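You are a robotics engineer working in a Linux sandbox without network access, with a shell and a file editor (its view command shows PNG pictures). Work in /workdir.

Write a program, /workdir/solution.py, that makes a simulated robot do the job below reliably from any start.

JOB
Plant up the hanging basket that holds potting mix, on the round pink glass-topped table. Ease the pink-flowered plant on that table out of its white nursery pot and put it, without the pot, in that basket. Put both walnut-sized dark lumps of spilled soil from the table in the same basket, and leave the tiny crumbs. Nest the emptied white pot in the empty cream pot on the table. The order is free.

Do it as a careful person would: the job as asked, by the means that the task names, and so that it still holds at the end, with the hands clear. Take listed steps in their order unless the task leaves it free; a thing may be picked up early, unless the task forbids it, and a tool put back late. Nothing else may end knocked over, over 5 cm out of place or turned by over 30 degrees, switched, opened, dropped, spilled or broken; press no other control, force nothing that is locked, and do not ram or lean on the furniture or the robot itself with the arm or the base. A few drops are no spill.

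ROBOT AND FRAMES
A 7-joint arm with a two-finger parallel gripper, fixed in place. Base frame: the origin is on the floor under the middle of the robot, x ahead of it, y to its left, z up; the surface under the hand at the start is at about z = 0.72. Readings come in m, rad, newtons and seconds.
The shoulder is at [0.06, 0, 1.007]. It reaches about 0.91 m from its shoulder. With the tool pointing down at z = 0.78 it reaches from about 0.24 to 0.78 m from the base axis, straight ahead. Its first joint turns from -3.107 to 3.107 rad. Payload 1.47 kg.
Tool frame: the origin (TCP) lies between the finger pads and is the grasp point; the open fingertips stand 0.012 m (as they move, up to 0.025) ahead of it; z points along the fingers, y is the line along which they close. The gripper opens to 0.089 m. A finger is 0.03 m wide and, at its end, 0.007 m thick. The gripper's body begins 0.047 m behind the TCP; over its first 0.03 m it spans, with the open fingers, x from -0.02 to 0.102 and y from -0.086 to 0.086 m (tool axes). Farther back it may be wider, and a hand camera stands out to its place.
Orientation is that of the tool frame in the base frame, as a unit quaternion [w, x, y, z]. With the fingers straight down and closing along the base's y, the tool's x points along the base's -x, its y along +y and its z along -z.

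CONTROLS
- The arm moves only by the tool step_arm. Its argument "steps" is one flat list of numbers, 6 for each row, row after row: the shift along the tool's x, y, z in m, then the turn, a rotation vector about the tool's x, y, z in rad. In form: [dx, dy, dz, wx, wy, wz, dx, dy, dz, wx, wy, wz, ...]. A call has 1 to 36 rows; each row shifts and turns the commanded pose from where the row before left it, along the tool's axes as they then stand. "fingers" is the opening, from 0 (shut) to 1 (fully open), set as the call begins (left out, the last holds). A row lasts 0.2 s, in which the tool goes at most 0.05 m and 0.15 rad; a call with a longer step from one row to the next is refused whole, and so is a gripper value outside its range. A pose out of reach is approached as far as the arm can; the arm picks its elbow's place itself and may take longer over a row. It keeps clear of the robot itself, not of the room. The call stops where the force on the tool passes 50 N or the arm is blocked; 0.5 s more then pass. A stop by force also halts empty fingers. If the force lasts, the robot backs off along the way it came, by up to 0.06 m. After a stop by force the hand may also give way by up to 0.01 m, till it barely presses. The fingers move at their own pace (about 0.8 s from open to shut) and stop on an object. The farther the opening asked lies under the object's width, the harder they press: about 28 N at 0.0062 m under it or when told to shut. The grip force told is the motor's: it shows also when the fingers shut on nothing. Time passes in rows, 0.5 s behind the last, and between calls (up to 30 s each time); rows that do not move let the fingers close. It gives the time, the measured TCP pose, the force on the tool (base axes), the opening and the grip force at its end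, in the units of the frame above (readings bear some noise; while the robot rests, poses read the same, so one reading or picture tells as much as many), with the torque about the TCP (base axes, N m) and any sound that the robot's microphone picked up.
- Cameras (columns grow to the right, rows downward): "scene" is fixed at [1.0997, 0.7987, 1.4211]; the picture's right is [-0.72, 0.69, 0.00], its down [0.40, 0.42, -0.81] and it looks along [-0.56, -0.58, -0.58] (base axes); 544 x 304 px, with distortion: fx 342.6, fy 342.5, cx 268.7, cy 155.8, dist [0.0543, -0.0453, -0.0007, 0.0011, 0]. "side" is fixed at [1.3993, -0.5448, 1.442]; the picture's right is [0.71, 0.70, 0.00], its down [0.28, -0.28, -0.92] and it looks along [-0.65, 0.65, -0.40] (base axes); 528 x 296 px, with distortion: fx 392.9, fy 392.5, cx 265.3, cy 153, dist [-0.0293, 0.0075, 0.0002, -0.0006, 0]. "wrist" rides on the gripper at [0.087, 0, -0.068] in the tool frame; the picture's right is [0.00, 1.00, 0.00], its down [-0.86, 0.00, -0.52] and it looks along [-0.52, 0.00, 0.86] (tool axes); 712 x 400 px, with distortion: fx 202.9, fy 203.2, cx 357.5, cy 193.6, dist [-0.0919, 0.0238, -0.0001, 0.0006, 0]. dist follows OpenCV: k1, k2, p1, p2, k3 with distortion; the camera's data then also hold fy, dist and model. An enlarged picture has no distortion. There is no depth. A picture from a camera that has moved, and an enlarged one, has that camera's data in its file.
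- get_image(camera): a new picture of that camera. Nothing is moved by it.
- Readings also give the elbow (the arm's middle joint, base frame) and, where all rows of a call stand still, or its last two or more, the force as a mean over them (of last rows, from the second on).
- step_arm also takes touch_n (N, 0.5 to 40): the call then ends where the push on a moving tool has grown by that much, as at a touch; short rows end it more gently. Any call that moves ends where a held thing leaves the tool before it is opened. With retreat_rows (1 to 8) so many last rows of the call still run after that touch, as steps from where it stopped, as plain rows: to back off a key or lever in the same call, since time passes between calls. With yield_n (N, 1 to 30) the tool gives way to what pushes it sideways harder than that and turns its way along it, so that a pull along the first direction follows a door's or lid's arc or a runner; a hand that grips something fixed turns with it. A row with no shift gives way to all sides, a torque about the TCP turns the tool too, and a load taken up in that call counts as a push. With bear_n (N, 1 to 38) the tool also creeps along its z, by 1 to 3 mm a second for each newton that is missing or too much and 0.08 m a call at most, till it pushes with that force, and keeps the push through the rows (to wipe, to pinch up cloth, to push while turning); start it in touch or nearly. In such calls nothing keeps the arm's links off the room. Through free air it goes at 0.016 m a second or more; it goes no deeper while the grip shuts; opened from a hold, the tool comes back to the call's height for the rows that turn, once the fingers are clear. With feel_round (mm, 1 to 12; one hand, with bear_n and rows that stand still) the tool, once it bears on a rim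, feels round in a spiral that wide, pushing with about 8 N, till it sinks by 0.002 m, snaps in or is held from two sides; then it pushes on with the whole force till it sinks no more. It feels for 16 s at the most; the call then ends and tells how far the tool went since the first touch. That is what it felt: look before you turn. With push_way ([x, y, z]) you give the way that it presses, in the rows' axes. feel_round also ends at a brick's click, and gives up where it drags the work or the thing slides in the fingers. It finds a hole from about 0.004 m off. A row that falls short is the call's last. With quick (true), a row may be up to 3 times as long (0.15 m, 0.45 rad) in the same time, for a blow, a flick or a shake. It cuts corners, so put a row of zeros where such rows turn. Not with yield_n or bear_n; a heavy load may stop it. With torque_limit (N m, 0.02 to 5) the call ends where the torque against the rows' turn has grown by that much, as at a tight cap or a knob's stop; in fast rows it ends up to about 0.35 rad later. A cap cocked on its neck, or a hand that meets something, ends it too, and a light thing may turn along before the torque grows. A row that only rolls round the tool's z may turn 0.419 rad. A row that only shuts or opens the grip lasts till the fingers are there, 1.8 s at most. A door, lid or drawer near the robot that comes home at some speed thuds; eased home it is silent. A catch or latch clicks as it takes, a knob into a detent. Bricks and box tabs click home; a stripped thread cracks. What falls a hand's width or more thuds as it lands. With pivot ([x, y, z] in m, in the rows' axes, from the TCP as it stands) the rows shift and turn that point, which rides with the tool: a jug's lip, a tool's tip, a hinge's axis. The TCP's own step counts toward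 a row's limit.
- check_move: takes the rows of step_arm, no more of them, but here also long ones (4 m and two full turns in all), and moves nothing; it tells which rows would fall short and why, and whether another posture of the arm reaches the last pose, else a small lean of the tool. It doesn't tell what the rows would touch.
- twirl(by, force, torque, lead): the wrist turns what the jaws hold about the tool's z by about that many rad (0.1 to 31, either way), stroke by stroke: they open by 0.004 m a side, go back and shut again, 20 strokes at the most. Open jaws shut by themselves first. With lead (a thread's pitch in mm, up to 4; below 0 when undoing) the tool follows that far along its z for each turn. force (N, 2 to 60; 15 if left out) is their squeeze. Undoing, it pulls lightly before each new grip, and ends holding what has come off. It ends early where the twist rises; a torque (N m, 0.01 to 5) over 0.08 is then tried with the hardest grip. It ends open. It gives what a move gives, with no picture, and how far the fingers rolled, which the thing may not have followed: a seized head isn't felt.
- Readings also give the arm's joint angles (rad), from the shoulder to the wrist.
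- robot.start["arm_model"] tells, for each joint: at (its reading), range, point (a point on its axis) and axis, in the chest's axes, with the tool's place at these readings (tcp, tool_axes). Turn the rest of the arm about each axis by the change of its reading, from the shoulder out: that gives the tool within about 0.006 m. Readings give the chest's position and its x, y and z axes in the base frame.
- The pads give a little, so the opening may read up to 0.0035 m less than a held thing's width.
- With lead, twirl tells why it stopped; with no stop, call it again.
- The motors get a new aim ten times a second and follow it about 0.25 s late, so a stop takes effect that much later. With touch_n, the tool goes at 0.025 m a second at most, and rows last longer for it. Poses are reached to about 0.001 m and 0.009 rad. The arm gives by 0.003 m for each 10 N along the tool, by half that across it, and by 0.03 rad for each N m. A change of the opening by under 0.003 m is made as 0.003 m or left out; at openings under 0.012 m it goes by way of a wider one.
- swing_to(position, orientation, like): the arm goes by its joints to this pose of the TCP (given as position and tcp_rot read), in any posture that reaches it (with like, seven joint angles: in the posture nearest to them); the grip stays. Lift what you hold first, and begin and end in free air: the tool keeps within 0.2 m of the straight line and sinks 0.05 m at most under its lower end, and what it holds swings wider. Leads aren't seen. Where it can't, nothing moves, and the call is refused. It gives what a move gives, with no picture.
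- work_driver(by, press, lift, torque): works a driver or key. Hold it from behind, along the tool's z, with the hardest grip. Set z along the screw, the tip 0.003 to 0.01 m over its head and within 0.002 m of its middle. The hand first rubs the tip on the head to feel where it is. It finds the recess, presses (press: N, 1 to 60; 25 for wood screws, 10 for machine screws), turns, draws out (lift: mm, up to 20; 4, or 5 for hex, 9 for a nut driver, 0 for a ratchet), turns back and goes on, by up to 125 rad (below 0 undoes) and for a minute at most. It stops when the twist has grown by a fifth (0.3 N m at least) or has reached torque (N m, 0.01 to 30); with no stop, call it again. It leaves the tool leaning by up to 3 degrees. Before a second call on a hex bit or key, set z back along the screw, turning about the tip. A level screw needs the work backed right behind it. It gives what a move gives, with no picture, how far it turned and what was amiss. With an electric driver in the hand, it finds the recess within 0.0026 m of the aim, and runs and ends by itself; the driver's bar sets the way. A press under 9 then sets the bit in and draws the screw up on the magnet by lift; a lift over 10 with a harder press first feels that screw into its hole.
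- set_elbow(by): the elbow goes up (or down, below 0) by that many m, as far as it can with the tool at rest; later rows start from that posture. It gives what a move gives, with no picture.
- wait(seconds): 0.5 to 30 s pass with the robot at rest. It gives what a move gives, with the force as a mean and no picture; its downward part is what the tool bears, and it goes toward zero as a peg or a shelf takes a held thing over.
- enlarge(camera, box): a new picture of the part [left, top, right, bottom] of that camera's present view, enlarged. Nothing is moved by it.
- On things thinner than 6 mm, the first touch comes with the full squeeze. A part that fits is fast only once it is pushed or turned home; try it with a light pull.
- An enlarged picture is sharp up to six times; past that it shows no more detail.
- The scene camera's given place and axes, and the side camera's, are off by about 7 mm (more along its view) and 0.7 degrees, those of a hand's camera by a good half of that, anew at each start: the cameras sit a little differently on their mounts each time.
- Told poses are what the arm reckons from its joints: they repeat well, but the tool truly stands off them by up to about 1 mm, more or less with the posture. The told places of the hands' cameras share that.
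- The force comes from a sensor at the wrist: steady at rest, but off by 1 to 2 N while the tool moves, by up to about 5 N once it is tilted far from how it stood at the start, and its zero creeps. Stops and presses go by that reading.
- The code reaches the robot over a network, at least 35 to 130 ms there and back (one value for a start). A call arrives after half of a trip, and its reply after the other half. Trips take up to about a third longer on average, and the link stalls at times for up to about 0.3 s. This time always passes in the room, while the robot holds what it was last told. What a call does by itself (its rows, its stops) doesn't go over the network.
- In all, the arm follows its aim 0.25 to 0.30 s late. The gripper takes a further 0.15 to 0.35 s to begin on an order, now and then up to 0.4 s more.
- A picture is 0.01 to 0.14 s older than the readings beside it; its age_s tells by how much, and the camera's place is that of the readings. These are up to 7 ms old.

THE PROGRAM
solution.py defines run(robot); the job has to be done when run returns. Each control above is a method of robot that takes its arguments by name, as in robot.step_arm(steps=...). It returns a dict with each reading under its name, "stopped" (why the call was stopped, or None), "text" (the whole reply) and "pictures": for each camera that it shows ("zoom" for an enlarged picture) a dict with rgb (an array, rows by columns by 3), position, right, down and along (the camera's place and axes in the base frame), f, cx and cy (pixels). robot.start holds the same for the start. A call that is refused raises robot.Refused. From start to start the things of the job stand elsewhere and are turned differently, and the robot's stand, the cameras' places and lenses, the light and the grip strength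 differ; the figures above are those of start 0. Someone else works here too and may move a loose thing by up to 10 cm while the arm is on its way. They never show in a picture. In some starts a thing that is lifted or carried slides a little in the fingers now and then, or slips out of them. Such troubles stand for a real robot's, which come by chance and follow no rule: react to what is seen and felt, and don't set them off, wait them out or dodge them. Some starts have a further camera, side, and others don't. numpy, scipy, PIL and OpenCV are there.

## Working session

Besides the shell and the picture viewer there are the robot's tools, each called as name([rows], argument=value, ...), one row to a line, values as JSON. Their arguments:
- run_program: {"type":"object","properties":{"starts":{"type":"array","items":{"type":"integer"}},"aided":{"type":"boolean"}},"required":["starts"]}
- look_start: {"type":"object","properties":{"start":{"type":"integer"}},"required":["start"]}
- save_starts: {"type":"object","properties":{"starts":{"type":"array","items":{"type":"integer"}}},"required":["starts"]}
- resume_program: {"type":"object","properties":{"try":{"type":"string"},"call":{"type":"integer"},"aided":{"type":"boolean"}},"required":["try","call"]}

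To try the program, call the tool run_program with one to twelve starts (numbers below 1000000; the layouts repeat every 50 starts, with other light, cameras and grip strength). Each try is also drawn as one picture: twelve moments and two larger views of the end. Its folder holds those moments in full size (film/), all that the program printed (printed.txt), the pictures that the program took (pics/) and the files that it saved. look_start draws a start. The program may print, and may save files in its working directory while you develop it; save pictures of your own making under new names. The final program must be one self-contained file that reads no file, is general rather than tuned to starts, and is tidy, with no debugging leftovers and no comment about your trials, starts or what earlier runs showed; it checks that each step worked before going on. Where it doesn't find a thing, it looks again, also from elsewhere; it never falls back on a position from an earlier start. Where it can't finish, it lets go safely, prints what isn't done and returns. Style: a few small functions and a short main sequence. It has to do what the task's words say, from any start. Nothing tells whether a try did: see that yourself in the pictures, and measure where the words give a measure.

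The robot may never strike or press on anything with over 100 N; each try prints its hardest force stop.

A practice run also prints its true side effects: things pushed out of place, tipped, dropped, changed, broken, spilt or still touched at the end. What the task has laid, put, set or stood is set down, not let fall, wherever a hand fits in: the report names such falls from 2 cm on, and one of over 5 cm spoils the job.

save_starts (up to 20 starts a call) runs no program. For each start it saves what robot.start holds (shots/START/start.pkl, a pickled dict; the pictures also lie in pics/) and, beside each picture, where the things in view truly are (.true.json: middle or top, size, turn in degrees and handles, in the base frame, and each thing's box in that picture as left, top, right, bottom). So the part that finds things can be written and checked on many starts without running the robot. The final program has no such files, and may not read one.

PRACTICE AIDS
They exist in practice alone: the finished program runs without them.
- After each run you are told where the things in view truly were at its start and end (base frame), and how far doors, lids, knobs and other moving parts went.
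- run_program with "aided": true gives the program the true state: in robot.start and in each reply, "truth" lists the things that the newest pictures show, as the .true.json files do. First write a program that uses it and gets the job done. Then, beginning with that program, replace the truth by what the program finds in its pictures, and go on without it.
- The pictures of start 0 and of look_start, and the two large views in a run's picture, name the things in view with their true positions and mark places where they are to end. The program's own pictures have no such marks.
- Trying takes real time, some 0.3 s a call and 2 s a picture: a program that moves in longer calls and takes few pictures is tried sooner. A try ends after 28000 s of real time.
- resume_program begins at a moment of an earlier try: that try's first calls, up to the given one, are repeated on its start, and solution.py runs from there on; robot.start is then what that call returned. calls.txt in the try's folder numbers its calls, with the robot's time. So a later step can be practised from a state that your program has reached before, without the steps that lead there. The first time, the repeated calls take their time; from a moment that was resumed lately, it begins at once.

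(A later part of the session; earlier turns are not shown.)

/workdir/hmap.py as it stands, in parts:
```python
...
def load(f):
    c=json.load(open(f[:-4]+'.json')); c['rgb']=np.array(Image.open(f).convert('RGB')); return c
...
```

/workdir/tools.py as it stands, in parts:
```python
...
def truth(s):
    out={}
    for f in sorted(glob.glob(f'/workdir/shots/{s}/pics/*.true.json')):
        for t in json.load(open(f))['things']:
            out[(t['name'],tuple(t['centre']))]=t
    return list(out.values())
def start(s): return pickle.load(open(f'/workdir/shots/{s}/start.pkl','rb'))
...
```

```bash
cd /workdir; cut -c1-200 runs/062_start0/log.txt | sed 's/pot \[.*t1//'
```

```text
wait -> [0.682 0.438 0.96 ] F [1.4, 2.4, -0.3] T [-0.08, 0.05, 0.05] w 0.0824 0.2  | pl [0.506, 0.063, 0.77] y-47 t69 pot [0.72, 0.039, 0.817] t2 sh -8.7 -9.0 -0.6 -1.6
inhand [ 0.33326227  0.07422274 -0.37283566] [-0.58683241 -0.42338021  0.69020064] -49.62766317154955
go -> [0.762 0.443 1.314] F [1.6, 1.9, -0.1] T [0.18, -0.13, 0.05] w 0.0824 0.1  | pl [0.506, 0.063, 0.77] y-47 t69 pot [0.72, 0.039, 0.817] t2 sh - - - -
   SHORT 0.089 0.228 [0.555, 1.134, -0.635, 0.421, 2.852, 1.009, 1.218] time_s: 269.4 position: [0.7621, 0.4429, 1.3136] tcp_rot: [0.73, -0.261, 0.366, 0.515] ft_force: [1.6, 1.9, -0.1] wrist_torque: 
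go -> [0.762 0.442 1.315] F [1.9, 1.7, 0.4] T [0.12, -0.14, 0.09] w 0.0824 0.1  | pl [0.506, 0.063, 0.77] y-47 t69 pot [0.72, 0.039, 0.817] t2 sh - - - -
   SHORT 0.04 0.217 [0.545, 1.152, -0.635, 0.384, 2.866, 0.993, 1.22] time_s: 270.4 position: [0.7619, 0.4424, 1.3151] tcp_rot: [0.732, -0.257, 0.363, 0.517] ft_force: [1.9, 1.7, 0.4] wrist_torque: [0
[ 0.545  1.152 -0.635  0.384  2.866  0.993  1.22 ]
go -> [0.761 0.442 1.313] F [1.8, 1.7, 0.4] T [0.12, -0.14, 0.08] w 0.0824 0.0  | pl [0.506, 0.063, 0.77] y-47 t69 pot [0.72, 0.039, 0.817] t2 sh - - - -
   SHORT 0.003 0.164 [0.555, 1.162, -0.639, 0.401, 2.943, 1.025, 1.166] time_s: 271.3 position: [0.761, 0.4417, 1.313] tcp_rot: [0.742, -0.242, 0.344, 0.522] ft_force: [1.8, 1.7, 0.4] wrist_torque: [0
go -> [0.758 0.44  1.31 ] F [1.6, 1.5, 0.7] T [0.12, -0.13, 0.04] w 0.0824 0.0  | pl [0.506, 0.063, 0.77] y-47 t69 pot [0.72, 0.039, 0.817] t2 sh - - - -
   SHORT 0.004 0.077 [0.581, 1.161, -0.634, 0.463, 3.042, 1.1, 1.091] time_s: 272.4 position: [0.7582, 0.4398, 1.3101] tcp_rot: [0.756, -0.217, 0.313, 0.532] ft_force: [1.6, 1.5, 0.7] wrist_torque: [0
go -> [0.757 0.44  1.305] F [1.4, 0.9, 0.3] T [0.08, -0.14, 0.06] w 0.0824 0.2  | pl [0.506, 0.063, 0.77] y-47 t69 pot [0.72, 0.039, 0.817] t2 sh - - - -
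   SHORT 0.001 0.042 [0.567, 1.192, -0.611, 0.422, 3.072, 1.112, 1.056] time_s: 273.4 position: [0.757, 0.4395, 1.3053] tcp_rot: [0.762, -0.21, 0.298, 0.536] ft_force: [1.4, 0.9, 0.3] wrist_torque: [0
go -> [0.755 0.439 1.301] F [1.7, 1.2, 0.8] T [0.08, -0.15, 0.05] w 0.0824 0.1  | pl [0.506, 0.063, 0.77] y-47 t69 pot [0.72, 0.039, 0.817] t2 sh - - - -
go -> [0.755 0.439 1.296] F [1.5, 1.3, 0.5] T [0.12, -0.14, 0.03] w 0.0824 0.0  | pl [0.506, 0.063, 0.77] y-47 t69 pot [0.72, 0.039, 0.817] t2 sh - - - -
go -> [0.756 0.439 1.291] F [1.5, 1.2, 0.7] T [0.1, -0.14, 0.04] w 0.0824 0.0  | pl [0.506, 0.063, 0.77] y-47 t69 pot [0.72, 0.039, 0.817] t2 sh - - - -
go -> [0.756 0.439 1.286] F [1.4, 1.1, 0.7] T [0.08, -0.12, 0.03] w 0.0824 0.0  | pl [0.506, 0.063, 0.77] y-47 t69 pot [0.72, 0.039, 0.817] t2 sh - - - -
go -> [0.757 0.439 1.281] F [1.7, 1.3, 0.6] T [0.1, -0.16, 0.05] w 0.0824 0.0  | pl [0.506, 0.063, 0.77] y-47 t69 pot [0.72, 0.039, 0.817] t2 sh - - - -
go -> [0.756 0.439 1.276] F [1.6, 1.2, 0.6] T [0.1, -0.16, 0.06] w 0.0824 0.1  | pl [0.506, 0.063, 0.77] y-47 t69 pot [0.72, 0.039, 0.817] t2 sh - - - -
go -> [0.757 0.439 1.271] F [1.8, 1.4, 0.6] T [0.11, -0.16, 0.07] w 0.0824 0.0  | pl [0.506, 0.063, 0.77] y-47 t69 pot [0.72, 0.039, 0.817] t2 sh - - - -
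go -> [0.757 0.439 1.266] F [1.8, 1.2, 0.5] T [0.09, -0.17, 0.08] w 0.0824 0.2  | pl [0.506, 0.063, 0.77] y-47 t69 pot [0.72, 0.039, 0.817] t2 sh - - - -
go -> [0.757 0.439 1.261] F [1.9, 1.3, 0.7] T [0.1, -0.19, 0.08] w 0.0824 0.0  | pl [0.506, 0.063, 0.77] y-47 t69 pot [0.72, 0.039, 0.817] t2 sh - - - -
go -> [0.757 0.439 1.256] F [1.6, 1.3, 0.6] T [0.1, -0.14, 0.05] w 0.0824 0.1  | pl [0.506, 0.063, 0.77] y-47 t69 pot [0.72, 0.039, 0.817] t2 sh - - - -
go -> [0.757 0.439 1.251] F [1.4, 1.4, 0.7] T [0.11, -0.12, 0.03] w 0.0824 0.1  | pl [0.506, 0.063, 0.77] y-47 t69 pot [0.72, 0.039, 0.817] t2 sh - - - -
go -> [0.756 0.44  1.246] F [1.7, 1.4, 0.4] T [0.12, -0.16, 0.05] w 0.0824 0.1  | pl [0.506, 0.063, 0.77] y-47 t69 pot [0.72, 0.039, 0.817] t2 sh - - - -
go -> [0.757 0.439 1.242] F [1.5, 1.5, 0.6] T [0.12, -0.14, 0.04] w 0.0824 0.0  | pl [0.506, 0.063, 0.77] y-47 t69 pot [0.72, 0.039, 0.817] t2 sh - - - -
grip 0.0890 -> [0.756 0.439 1.241] F [1.3, 1.4, 0.6] T [0.1, -0.12, 0.01] w 0.0884 0.1  | pl [0.506, 0.063, 0.77] y-47 t69 pot [0.72, 0.039, 0.817] t2 sh - - - -
wait -> [0.756 0.439 1.241] F [1.5, 1.3, 0.8] T [0.09, -0.14, 0.04] w 0.0884 0.1  | pl [0.506, 0.063, 0.77] y-47 t69 pot [0.72, 0.039, 0.817] t2 sh - - - -
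go -> [0.75  0.42  1.244] F [1.6, 1.6, 0.2] T [0.17, -0.15, 0.03] w 0.0884 0.1  | pl [0.506, 0.063, 0.77] y-47 t69 pot [0.72, 0.039, 0.817] t2 sh - - - -
go -> [0.744 0.402 1.25 ] F [1.5, 1.4, 0.5] T [0.11, -0.13, 0.04] w 0.0884 0.0  | pl [0.506, 0.063, 0.77] y-47 t69 pot [0.72, 0.039, 0.817] t2 sh - - - -
go -> [0.736 0.388 1.268] F [1.5, 2.0, 0.1] T [0.16, -0.1, 0.04] w 0.0884 0.0  | pl [0.506, 0.063, 0.77] y-47 t69 pot [0.72, 0.039, 0.817] t2 sh - - - -
go -> [0.732 0.368 1.301] F [1.5, 2.0, -0.3] T [0.17, -0.1, 0.05] w 0.0884 0.1  | pl [0.506, 0.063, 0.77] y-47 t69 pot [0.72, 0.039, 0.817] t2 sh - - - -
go -> [0.722 0.346 1.352] F [1.4, 2.3, -0.2] T [0.13, -0.05, 0.04] w 0.0884 0.0  | pl [0.506, 0.063, 0.77] y-47 t69 pot [0.72, 0.039, 0.817] t2 sh - - - -
go -> [0.711 0.316 1.443] F [1.6, 2.3, -0.2] T [0.1, -0.04, 0.06] w 0.0884 0.1  | pl [0.506, 0.063, 0.77] y-47 t69 pot [0.72, 0.039, 0.817] t2 sh - - - -
wait -> [0.711 0.317 1.442] F [1.7, 2.4, -0.3] T [0.11, -0.05, 0.06] w 0.0884 0.0  | pl [0.506, 0.063, 0.77] y-47 t69 pot [0.72, 0.039, 0.817] t2 sh - - - -
```

View /workdir/runs/062_start0/film.png

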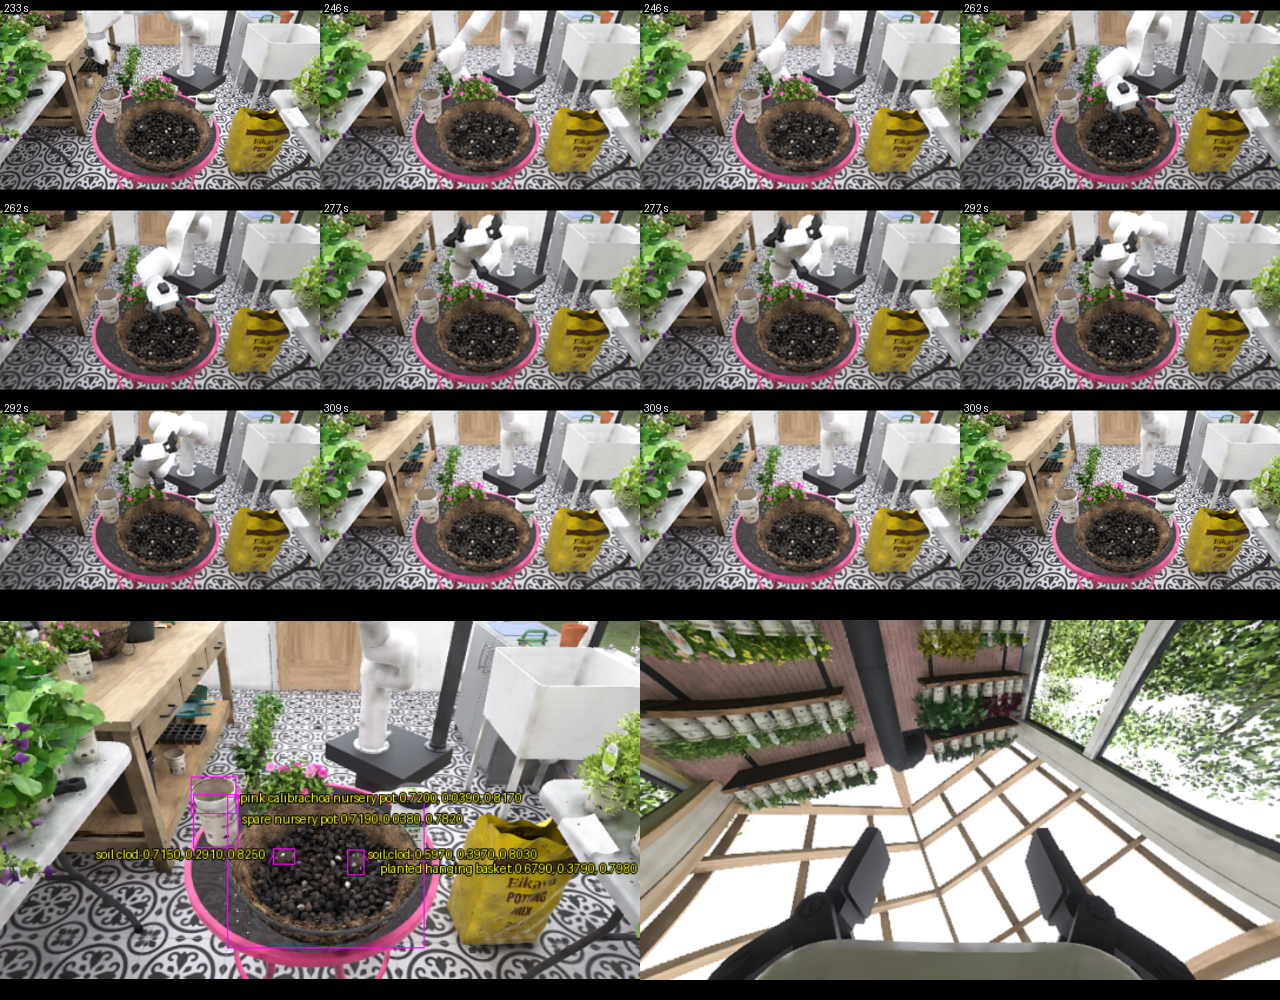

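```bash
cd /workdir; diff <(sed -n 100,146p runs/053_start0/calls.txt) <(sed -n 100,146p runs/062_start0/calls.txt) | head -60; ls runs/062_start0
```

```text
44,47c44,47
< 143 258.2 s step_arm
< 144 262.7 s step_arm
< 145 265.2 s step_arm
< 146 266.2 s step_arm
---
> 143 257.9 s step_arm
> 144 262.5 s step_arm
> 145 262.6 s get_image
> 146 263.8 s wait
calls.txt
film
film.png
log.txt
pics
printed.txt
solution.py
```

```bash
cd /workdir; for f in e18 e31 e32 e34; do echo "## $f"; cat $f.py; done; cat tools.py; python3 -c "
import cv2,scipy,numpy; print(cv2.__version__,scipy.__version__,numpy.__version__,hasattr(cv2,'SIFT_create'))"
```

```text
## e18
def run(robot):
    a=Arm(robot); a.kin=Kin(ST0)
    B=np.array([0.679,0.379]); p=np.array([0.571,0.04,0.7445]); R=frame(rad(-19+90+0))
    a.go([0.571,0.0,1.05],R,fingers=0.7); a.go(p+[0,0,0.06],R); robot.enlarge(camera='wrist',box=[280,130,440,220]); a.go(p,R,step=0.01)
    squeeze(a,0.05,9); a.wait()
    a.go(np.r_[p[:2],1.0],R)
    q=np.r_[B+0.1*dirv(rad(-70))[:2],1.0]; R=frame(rad(65),rad(20))
    a.go(q,R); a.go(q-[0,0,0.12],R); a.go(q-[0,0,0.24],R,step=0.004,touch_n=1.5)
    a.grip(a.r['grip_width']+0.012); a.go(q+[0,0,0.02],R); a.go(np.r_[B-[0.05,0.2],1.05],R)
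    a.go([0.45,0.16,1.1],frame(rad(-45))); robot.get_image(camera='side'); a.wait()
## e31
def run(robot):
    a=Arm(robot); az0=130; az=90
    P,u,R=side(a,az0,12,0.038,0.03)
    for s in (0.02,0.015,0.01,0.005,0,-0.005,-0.01):
        a.go(P+[0,0,0.038]-s*u,R,step=0.002)
    pics(a,[100,100,280,220]); a.wait()
    a.grip(0.078); a.go(a.p+[0,0,0.025],step=0.01); a.wait(5); pics(a,[100,100,280,220]); a.wait()
## e32
def run(robot):
    a=Arm(robot); az=65; P=np.array([0.413,0.158,0.72])
    E=P+[0.007,-0.138,0]; u=dirv(rad(az))
    k=dict(tcp=(-0.006,0.036),brel=7.5); e=(0.0375,0)
    a.go(*potpose(92,10,e,E+[0,0,0.022],**k),step=0.02,turn=0.08); rel(a)
    for t0,t1 in ((10,35),(35,58)):
        poses(a,[potpose(92+(az-92)*(t-10)/48,t,e,E+[0,0,0.022],**k) for t in np.linspace(t0,t1,7)[1:]]); rel(a)
    for x,z,th in ((0.116,0.04,80),(0.11,0.05,95),(0.09,0.05,96),(0.07,0.05,96),(0.04,0.042,96),(0.03,0.02,96),(0.022,0.004,96),(0,0.003,97),(-0.025,0.003,97),(-0.04,0.03,95)):
        a.go(*potpose(az,th,(0.0535,0.122),E+x*u+[0,0,z],**k),step=0.005,turn=0.04); rel(a)
    pics(a,[100,100,280,220]); a.wait()
    log(plant_axis(a),[(s['centre'],s['now']) for s in thing(a.r,'pink calibrachoa shoots')])
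## e34
def potc(a,name='pink calibrachoa nursery pot'):
    return np.array(thing(a.r,name)[0]['centre'])
def run(robot):
    a=Arm(robot); S=np.array([0.578,-0.012,0.72]); az=95; u=dirv(rad(az))
    k=dict(tcp=(-0.0125,0.047),brel=11)
    a.go(*potpose(80,60,(0,0),S+[-0.1,-0.14,0.1],**k)); rel(a)
    a.go(*potpose(az,3,(0,0),S+[0,-0.03,0.04],**k)); rel(a)
    a.go(*potpose(az,3,(0,0),S+[0,0,0.02],**k)); rel(a)
    a.go(a.p-[0,0,0.03],step=0.004,touch_n=2)
    a.grip(0.089); a.go(a.p-0.008*u-[0,0,0.01],up(az,18),step=0.004); a.go(a.p-0.08*u,step=0.008)
    a.go(a.p-0.03*u+[0,0,0.2],up(az,60))
    R=frame(rad(az+90)); R=frame(rad(0))
    c=potc(a); log(c)
    g=np.r_[c[:2],0]+0.051*np.array([0,-1,0])
    a.go(g+[0,0,0.97],R,fingers=0.35); a.robot.get_image(camera='wrist'); a.wait(); log(a.q)
    a.go(g+[0,0,0.86],R); a.go(g+[0,0,0.842-0.002],R,step=0.005)
    a.grip(0.012); a.grip(0.0); a.wait()
    a.go(g+[0,0,1.0],R); pics(a,[150,130,330,250]); a.wait()
    d=potc(a)-a.p; C=potc(a,'spare nursery pot'); log(d)
    t=np.r_[C[:2]-d[:2],1.0]; a.go(t,R); log(a.q,potc(a)-a.p)
    a.go(t-[0,0,0.1],R,step=0.02); a.go(t-[0,0,0.16],R,step=0.004,touch_n=3)
    a.grip(0.02); a.go(t,R); pics(a,[150,130,330,250]); a.wait()
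import json,pickle,glob,numpy as np,cv2
from PIL import Image
def truth(s):
    out={}
    for f in sorted(glob.glob(f'/workdir/shots/{s}/pics/*.true.json')):
        for t in json.load(open(f))['things']:
            out[(t['name'],tuple(t['centre']))]=t
    return list(out.values())
def start(s): return pickle.load(open(f'/workdir/shots/{s}/start.pkl','rb'))
def sheet(ims,cols,path,scale=1):
    h=max(i.shape[0] for i in ims); w=max(i.shape[1] for i in ims)
    rows=(len(ims)+cols-1)//cols
    S=np.zeros((rows*h,cols*w,3),np.uint8)
    for k,i in enumerate(ims):
        S[k//cols*h:k//cols*h+i.shape[0],k%cols*w:k%cols*w+i.shape[1]]=i
    if scale!=1: S=cv2.resize(S,None,fx=scale,fy=scale,interpolation=cv2.INTER_CUBIC if scale>1 else cv2.INTER_AREA)
    Image.fromarray(S).save(path)
4.12.0 1.16.1 2.3.5 True
```

```bash
cd /workdir; python3 - <<'E'
from tools import *
import json
for t in json.load(open('shots/0/pics/000_side.true.json'))['things']: print(json.dumps(t)[:260])
s=start(0); print(s.keys()); print({k:(v if k!='rgb' else v.shape) for k,v in s['pictures']['wrist'].items()})
E
cut -c1-210 runs/044_start0/log.txt | head -60
```

```text
{"name": "pink calibrachoa plant", "centre": [0.413, 0.158, 0.776], "size": [0.091, 0.091, 0.105], "yaw": -45.0, "tilt": 0, "foot_top_z": [0.724, 0.829], "box": [190, 172, 216, 180]}
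{"name": "planted hanging basket", "centre": [0.679, 0.379, 0.798], "size": [0.382, 0.372, 0.155], "yaw": -35.0, "tilt": 0, "foot_top_z": [0.72, 0.875], "box": [247, 147, 364, 224]}
{"name": "soil clod", "centre": [0.441, -0.01, 0.736], "size": [0.049, 0.04, 0.032], "yaw": 29.0, "tilt": 0, "foot_top_z": [0.72, 0.752], "box": [160, 216, 177, 229]}
{"name": "soil clod", "centre": [0.57, 0.038, 0.732], "size": [0.041, 0.039, 0.025], "yaw": -29.0, "tilt": 0, "foot_top_z": [0.72, 0.745], "box": [197, 228, 211, 240]}
{"name": "pink calibrachoa nursery pot", "centre": [0.413, 0.158, 0.781], "size": [0.107, 0.107, 0.122], "yaw": -165.0, "tilt": 0, "foot_top_z": [0.72, 0.842], "box": [187, 170, 219, 209]}
{"name": "spare nursery pot", "centre": [0.707, 0.057, 0.781], "size": [0.107, 0.107, 0.122], "yaw": -45.0, "tilt": 0, "foot_top_z": [0.72, 0.842], "box": [218, 208, 257, 263]}
{"name": "plant label", "centre": [0.417, 0.374, 0.89], "size": [0.036, 0.001, 0.135], "yaw": 51.0, "tilt": 90, "foot_top_z": [0.889, 0.89], "box": [244, 137, 254, 150]}
{"name": "plant food jar lid", "centre": [0.395, 0.393, 0.88], "size": [0.086, 0.086, 0.019], "yaw": -39.0, "tilt": 0, "foot_top_z": [0.87, 0.889], "box": [237, 137, 261, 150]}
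{"name": "pink calibrachoa shoots", "centre": [0.412, 0.221, 0.901], "moves": "turns", "axis": [-1.0, 0.0, 0.0], "pivot": [0.413, 0.168, 0.829], "now": 0.2, "shut_open": [0.0, -50.0], "box": [203, 134, 232, 176]}
{"name": "plant food jar", "centre": [0.395, 0.393, 0.803], "size": [0.089, 0.089, 0.166], "yaw": -39.0, "tilt": 0, "foot_top_z": [0.72, 0.886], "box": [237, 145, 261, 185]}
{"name": "pink calibrachoa shoots", "centre": [0.343, 0.167, 0.874], "moves": "turns", "axis": [0.0, -1.0, 0.0], "pivot": [0.403, 0.158, 0.829], "now": 0.2, "shut_open": [0.0, -50.0], "box": [166, 130, 208, 189]}
{"name": "pink calibrachoa shoots", "centre": [0.473, 0.154, 0.904], "moves": "turns", "axis": [0.0, 1.0, 0.0], "pivot": [0.423, 0.158, 0.829], "now": 0.1, "shut_open": [0.0, -50.0], "box": [192, 139, 231, 180]}
{"name": "pink calibrachoa shoots", "centre": [0.419, 0.096, 0.896], "moves": "turns", "axis": [1.0, 0.0, 0.0], "pivot": [0.413, 0.148, 0.829], "now": 0.1, "shut_open": [0.0, -50.0], "box": [165, 145, 203, 181]}
{"name": "basket hanger hook", "centre": [0.481, 0.474, 0.723], "size": [0.045, 0.076, 0.008], "yaw": 15.0, "tilt": 0, "foot_top_z": [0.719, 0.727]}
dict_keys(['stopped', 'text', 'time_s', 'position', 'tcp_rot', 'ft_force', 'wrist_torque', 'grip_width', 'finger_force', 'joint angles', 'elbow', 'chest position', 'chest axes', 'pictures', 'arm_model'])
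{'position': array([0.2522, 0.4128, 1.1842]), 'right': array([-2.5e-03,  1.0e+00,  1.0e-04]), 'down': array([0.8554, 0.0021, 0.5179]), 'along': array([ 0.5179,  0.0014, -0.8554]), 'f': 202.9, 'cx': 357.5, 'cy': 193.6, 'fy': 203.2, 'dist': array([-0.0919,  0.0238, -0.0001,  0.0006,  0.    ]), 'model': 'radial', 'age_s': 0.031, 'rgb': (400, 712, 3)}
go -> [ 0.421 -0.016  0.786] F [1.4, 2.7, -4.0] T [-0.16, 0.07, 0.17] w 0.0887 28.0  | pl [0.421, -0.005, 0.792] y-70 t39 pot [0.421, -0.004, 0.797] t39 sh -0.3 1.7 1.0 -0.7
      out 0.005 b 18 [-0.36  0.63 -0.24  2.12  0.97  1.61 -2.88]
poses -> [0.417 0.005 0.797] F [1.2, 1.7, -3.7] T [-0.16, 0.14, 0.07] w 0.0887 27.9  | pl [0.42, 0.018, 0.797] y-71 t64 pot [0.42, 0.021, 0.802] t64 sh -0.3 0.3 -5.9 -0.7
      out 0.006 b 43 [-0.13  0.16 -0.26  2.54  1.08  1.02 -2.63]
poses -> [0.424 0.027 0.798] F [0.7, 0.4, -2.5] T [0.01, 0.03, -0.04] w 0.0896 28.2  | pl [0.43, 0.039, 0.796] y-48 t74 pot [0.431, 0.042, 0.797] t76 sh - -18.7 - -0.3
      out 0.003 b 65 [ 0.06 -0.04 -0.1   2.69  0.94  0.5  -2.01]
go -> [0.428 0.039 0.803] F [0.3, 0.3, -2.4] T [0.09, 0.0, -0.01] w 0.088 25.4  | pl [0.434, 0.05, 0.795] y-26 t90 pot [0.435, 0.052, 0.795] t91 sh -36.7 - -8.7 -
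      out 0.002 b 88 [ 0.06 -0.02  0.04  2.62  0.08  0.52 -1.11]
go -> [0.433 0.047 0.837] F [0.3, -1.2, -1.7] T [0.21, -0.02, -0.05] w 0.0844 22.5  | pl [0.449, 0.079, 0.818] y-26 t96 pot [0.438, 0.058, 0.824] t102 sh -19.5 -0.6 -2.2 -1.3
      out 0.024 b 103 [ 0.1   0.    0.11  2.43 -0.24  0.86 -0.75]
go -> [0.425 0.03  0.838] F [-0.1, -1.0, -1.3] T [0.14, 0.02, -0.03] w 0.0828 15.4  | pl [0.452, 0.08, 0.814] y-31 t92 pot [0.43, 0.041, 0.825] t102 sh -12.8 -0.4 -2.1 -1.3
      out 0.046 b 103 [ 0.09 -0.04  0.09  2.48 -0.24  0.85 -0.79]
go -> [0.415 0.012 0.838] F [0.1, -0.6, -1.4] T [0.07, 0.03, -0.02] w 0.0828 14.3  | pl [0.451, 0.079, 0.81] y-33 t89 pot [0.42, 0.023, 0.825] t103 sh -1.0 -10.3 -0.2 -2.0
      out 0.066 b 104 [ 0.07 -0.07  0.07  2.51 -0.27  0.85 -0.81]
go -> [ 0.403 -0.016  0.83 ] F [0.0, -0.9, -2.1] T [0.07, 0.06, -0.01] w 0.0828 15.2  | pl [0.448, 0.07, 0.799] y-34 t83 pot [0.408, -0.005, 0.816] t102 sh -3.4 -8.9 -0.3 -1.9
      out 0.087 b 104 [ 0.03 -0.1   0.03  2.58 -0.29  0.79 -0.86]
go -> [ 0.399 -0.024  0.808] F [-0.2, -1.1, -2.1] T [0.03, 0.04, -0.01] w 0.0828 15.0  | pl [0.443, 0.06, 0.782] y-36 t74 pot [0.404, -0.013, 0.795] t103 sh -4.7 -8.3 -0.3 -1.8
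      out 0.084 b 103 [ 0.01 -0.05  0.01  2.61 -0.31  0.72 -0.86]
go -> [ 0.396 -0.033  0.795] F [-1.8, -2.8, 5.8] T [0.35, 0.05, 0.07] w 0.0828 15.5  | pl [0.442, 0.057, 0.773] y-37 t69 pot [0.401, -0.021, 0.782] t100 sh -5.2 -7.2 -0.3 -1.7
      out 0.089 b 103 [-0.   -0.02 -0.    2.62 -0.33  0.66 -0.87]
go -> [ 0.386 -0.05   0.79 ] F [0.2, -0.8, 1.7] T [0.19, -0.06, -0.02] w 0.0828 15.1  | pl [0.442, 0.058, 0.77] y-38 t68 pot [0.392, -0.038, 0.776] t95 sh -6.6 -7.5 -1.0 -1.4
      out 0.108 b 105 [-0.02 -0.03 -0.02  2.66 -0.4   0.65 -0.84]
go -> [ 0.376 -0.073  0.792] F [0.2, -0.8, 0.7] T [0.18, -0.02, -0.02] w 0.0828 15.0  | pl [0.442, 0.058, 0.77] y-38 t68 pot [0.382, -0.061, 0.778] t93 sh -6.6 -7.5 -1.0 -1.4
      out 0.134 b 105 [-0.06 -0.06 -0.06  2.68 -0.42  0.64 -0.9 ]
go -> [ 0.369 -0.089  0.816] F [0.1, -0.8, 0.2] T [0.13, 0.01, -0.02] w 0.0824 15.4  | pl [0.442, 0.058, 0.77] y-38 t68 pot [0.375, -0.077, 0.803] t92 sh -6.6 -7.5 -1.0 -1.4
      out 0.154 b 103 [-0.08 -0.17 -0.1   2.71 -0.37  0.69 -1.02]
wait -> [ 0.369 -0.089  0.816] F [0.1, -0.7, 0.2] T [0.12, 0.0, -0.02] w 0.0824 14.7  | pl [0.442, 0.058, 0.77] y-38 t68 pot [0.375, -0.077, 0.803] t92 sh -6.6 -7.5 -1.0 -1.4
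(array([0.442, 0.058, 0.77 ]), array([0.53764687, 0.75503623, 0.37530806])) [([0.438, 0.156, 0.841], -1.0), ([0.532, 0.112, 0.855], -1.4), ([0.554, 0.143, 0.792], -6.6), ([0.493, 0.189, 0.781], -7.5)]
```

View /workdir/shots/3/pics/000_wrist.png

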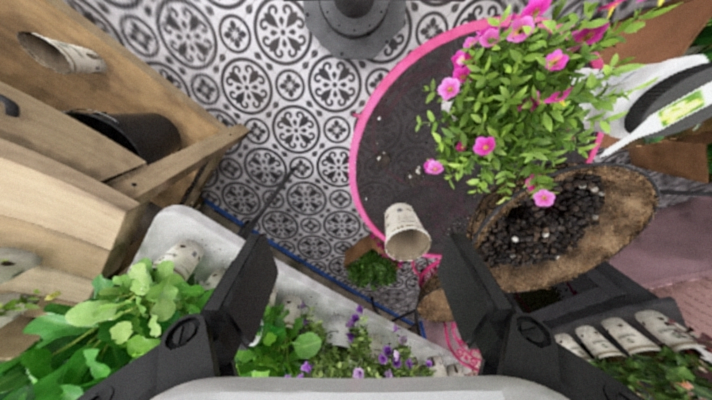

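```bash
cd /workdir; grep -h -o "w 0\.[0-9]* [0-9.]* [a-z][^|]*" runs/*/log.txt | sed 's/w 0\.[0-9]* [0-9.]* //' | sed 's/[0-9.]\+/N/g' | sort | uniq -c | sort -rn | head -20
python3 - <<'E'
from tools import *
import numpy as np
for s in range(50):
    T=truth(s); g=lambda n:[t for t in T if t['name']==n]
    P=g('pink calibrachoa nursery pot'); pl=g('pink calibrachoa plant'); B=g('planted hanging basket')[0]; C=g('spare nursery pot'); J=g('plant food jar')
    P=np.array((P or pl)[0]['centre']); yaw=B['yaw']+35; c,sn=np.cos(np.radians(-yaw)),np.sin(np.radians(-yaw)); M=np.array([[c,-sn],[sn,c]])
    f=lambda t:'(%d,%d)'%tuple(np.round(1000*M@(np.array(t['centre'][:2])-P[:2])))
    print(s,'P',P[:2],'z',B['foot_top_z'][0],'yaw',yaw,pl[0]['yaw'] if pl else '','B',f(B),'C',f(C[0]) if C else '','cl',*[f(t)+'%d'%(1000*t['size'][0]) for t in g('soil clod')])
E
```

```text
     80 in row N: the held thing left the tool; th 
     48 in row N: the force on the tool changed b 
     41 in row N: the force on the tool changed by 
      3 in row N: the force on the tool passed its 
      3 in row N: the arm was blocked (hand on som 
      1 in row N: the force on the tool passed it 
0 P [0.413 0.158] z 0.72 yaw 0.0 -45.0 B (266,221) C (294,-101) cl (28,-168)49 (157,-120)41
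1 P [0.378 0.264] z 0.72 yaw 0.0 -45.0 B (265,221) C (294,-101) cl (102,-198)49 (126,-103)41
2 P [0.413 0.158] z 0.72 yaw 0.0 -45.0 B (266,221) C (146,-70) cl (276,-151)49 (164,-192)41
3 P [0.342 0.229] z 0.72 yaw 0.0 -45.0 B (266,221) C (294,-101) cl (173,-79)49 (127,-158)41
4 P [0.378 0.264] z 0.72 yaw 0.0 -45.0 B (266,221) C (294,-101) cl (207,-178)49 (112,-60)41
5 P [0.378 0.193] z 0.72 yaw 0.0 -45.0 B (265,222) C (294,-101) cl (200,-188)49 (154,-107)41
6 P [0.413 0.229] z 0.72 yaw 0.0 -45.0 B (266,221) C (294,-101) cl (102,-61)49 (191,-61)41
7 P [0.342 0.229] z 0.72 yaw 0.0 -45.0 B (266,221) C (294,-101) cl (164,-50)49 (109,-138)41
8 P [0.378 0.193] z 0.72 yaw 0.0 -45.0 B (265,222) C (294,-101) cl (162,-47)49 (158,-179)41
9 P [0.378 0.264] z 0.72 yaw 0.0 -45.0 B (265,221) C (294,-101) cl (115,-185)49 (161,-86)41
10 P [0.378 0.193] z 0.72 yaw 0.0 -45.0 B (265,222) C (294,-101) cl (43,-126)49 (149,-27)41
11 P [0.342 0.229] z 0.72 yaw 0.0 -45.0 B (266,221) C (294,-101) cl (117,-144)49 (137,-35)41
12 P [0.413 0.228] z 0.72 yaw 0.0 -45.0 B (266,222) C (294,-101) cl (90,-122)49 (162,-168)41
13 P [0.378 0.193] z 0.72 yaw 0.0  B (265,222) C (294,-101) cl (21,-142)49 (168,-150)41
14 P [0.378 0.264] z 0.72 yaw 0.0 -45.0 B (265,221) C (294,-101) cl (145,-48)49 (202,-149)41
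15 P [0.413 0.229] z 0.72 yaw 0.0 -45.0 B (266,221) C (148,-75) cl (50,-170)49 (255,-136)41
16 P [0.378 0.264] z 0.72 yaw 0.0 -45.0 B (265,221) C (294,-101) cl (46,-107)49 (144,-64)41
17 P [0.378 0.193] z 0.72 yaw 0.0 -45.0 B (265,222) C (294,-101) cl (63,-187)49 (153,-143)41
18 P [0.378 0.193] z 0.72 yaw 0.0 -45.0 B (265,222) C (294,-101) cl (4,-157)49 (106,-159)41
19 P [0.378 0.193] z 0.72 yaw 0.0 -45.0 B (265,222) C (294,-101) cl (138,-110)49 (210,-153)41
20 P [0.413 0.228] z 0.72 yaw 0.0 -45.0 B (266,222) C (294,-101) cl (127,-42)49 (108,-166)41
21 P [0.378 0.193] z 0.72 yaw 0.0 -45.0 B (265,222) C (294,-101) cl (91,-150)49 (159,-82)41
22 P [0.378 0.193] z 0.72 yaw 0.0 -45.0 B (265,222) C (294,-101) cl (62,-140)49 (178,-130)41
23 P [0.378 0.193] z 0.72 yaw 0.0 -45.0 B (265,222) C (294,-101) cl (132,-73)49 (204,-150)41
24 P [0.413 0.158] z 0.72 yaw 0.0 -45.0 B (266,221) C (294,-101) cl (67,-107)49 (136,-49)41
25 P [0.342 0.228] z 0.72 yaw 0.0 -45.0 B (266,222) C (294,-101) cl (74,-149)49 (182,-80)41
26 P [0.378 0.193] z 0.72 yaw 0.0  B (265,222) C (294,-101) cl (61,-188)49 (172,-90)41
27 P [0.378 0.264] z 0.72 yaw 0.0 -45.0 B (265,221) C (294,-101) cl (164,-105)49 (204,-179)41
28 P [0.413 0.228] z 0.72 yaw 0.0 -45.0 B (266,222) C (294,-101) cl (155,-201)49 (131,-28)41
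29 P [0.342 0.229] z 0.72 yaw 0.0 -45.0 B (266,221) C (294,-101) cl (47,-178)49 (128,-70)41
30 P [0.378 0.193] z 0.72 yaw 0.0  B (265,222) C (294,-101) cl (154,-189)49 (113,-97)41
31 P [0.413 0.229] z 0.72 yaw 0.0 -45.0 B (266,221) C (294,-101) cl (4,-157)49 (149,-61)41
32 P [0.413 0.158] z 0.72 yaw 0.0 -45.0 B (266,221) C (294,-101) cl (48,-160)49 (203,-174)41
33 P [0.378 0.193] z 0.72 yaw 0.0 -45.0 B (265,222) C (294,-101) cl (231,-171)49 (92,-91)41
34 P [0.448 0.193] z 0.72 yaw 0.0 -45.0 B (266,222) C (294,-101) cl (111,-143)49 (142,-70)41
35 P [0.378 0.264] z 0.72 yaw 0.0 -45.0 B (265,221) C (294,-101) cl (78,-120)49 (180,-196)41
36 P [0.378 0.193] z 0.72 yaw 0.0 -45.0 B (265,222) C (294,-101) cl (26,-144)49 (168,-51)41
37 P [0.281 0.354] z 0.72 yaw 45.0  B (265,221) C (293,-101) cl (107,-204)49 (186,-124)41
38 P [0.413 0.229] z 0.72 yaw 0.0 -45.0 B (266,221) C (294,-101) cl (68,-119)49 (206,-187)41
39 P [0.378 0.193] z 0.72 yaw 0.0  B (265,222) C (294,-101) cl (184,-82)49 (116,-45)41
40 P [0.342 0.229] z 0.72 yaw 0.0 -45.0 B (266,221) C (294,-101) cl (100,-155)49 (140,-68)41
41 P [0.448 0.193] z 0.72 yaw 0.0 -45.0 B (266,222) C (294,-101) cl (147,-118)49 (142,-19)41
42 P [0.378 0.193] z 0.72 yaw 0.0 -45.0 B (265,222) C (294,-101) cl (186,-158)49 (123,-125)41
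43 P [0.378 0.193] z 0.72 yaw 0.0 -45.0 B (266,221) C (294,-101) cl (94,-139)49 (174,-194)41
44 P [0.413 0.158] z 0.72 yaw 0.0  B (266,221) C (294,-101) cl (100,-116)49 (154,-58)41
45 P [0.413 0.229] z 0.72 yaw 0.0 -45.0 B (266,221) C (294,-101) cl (154,-149)49 (107,-71)41
46 P [0.413 0.158] z 0.72 yaw 0.0 -45.0 B (266,221) C (294,-101) cl (167,-147)49 (148,-68)41
47 P [0.378 0.193] z 0.72 yaw 0.0 -45.0 B (265,222) C (294,-101) cl (207,-166)49 (73,-92)41
48 P [0.413 0.229] z 0.72 yaw 0.0 -45.0 B (266,221) C (294,-101) cl (187,-160)49 (113,-102)41
49 P [0.378 0.193] z 0.72 yaw 0.0 -45.0 B (266,221) C (294,-101) cl (41,-139)49 (152,-61)41
```

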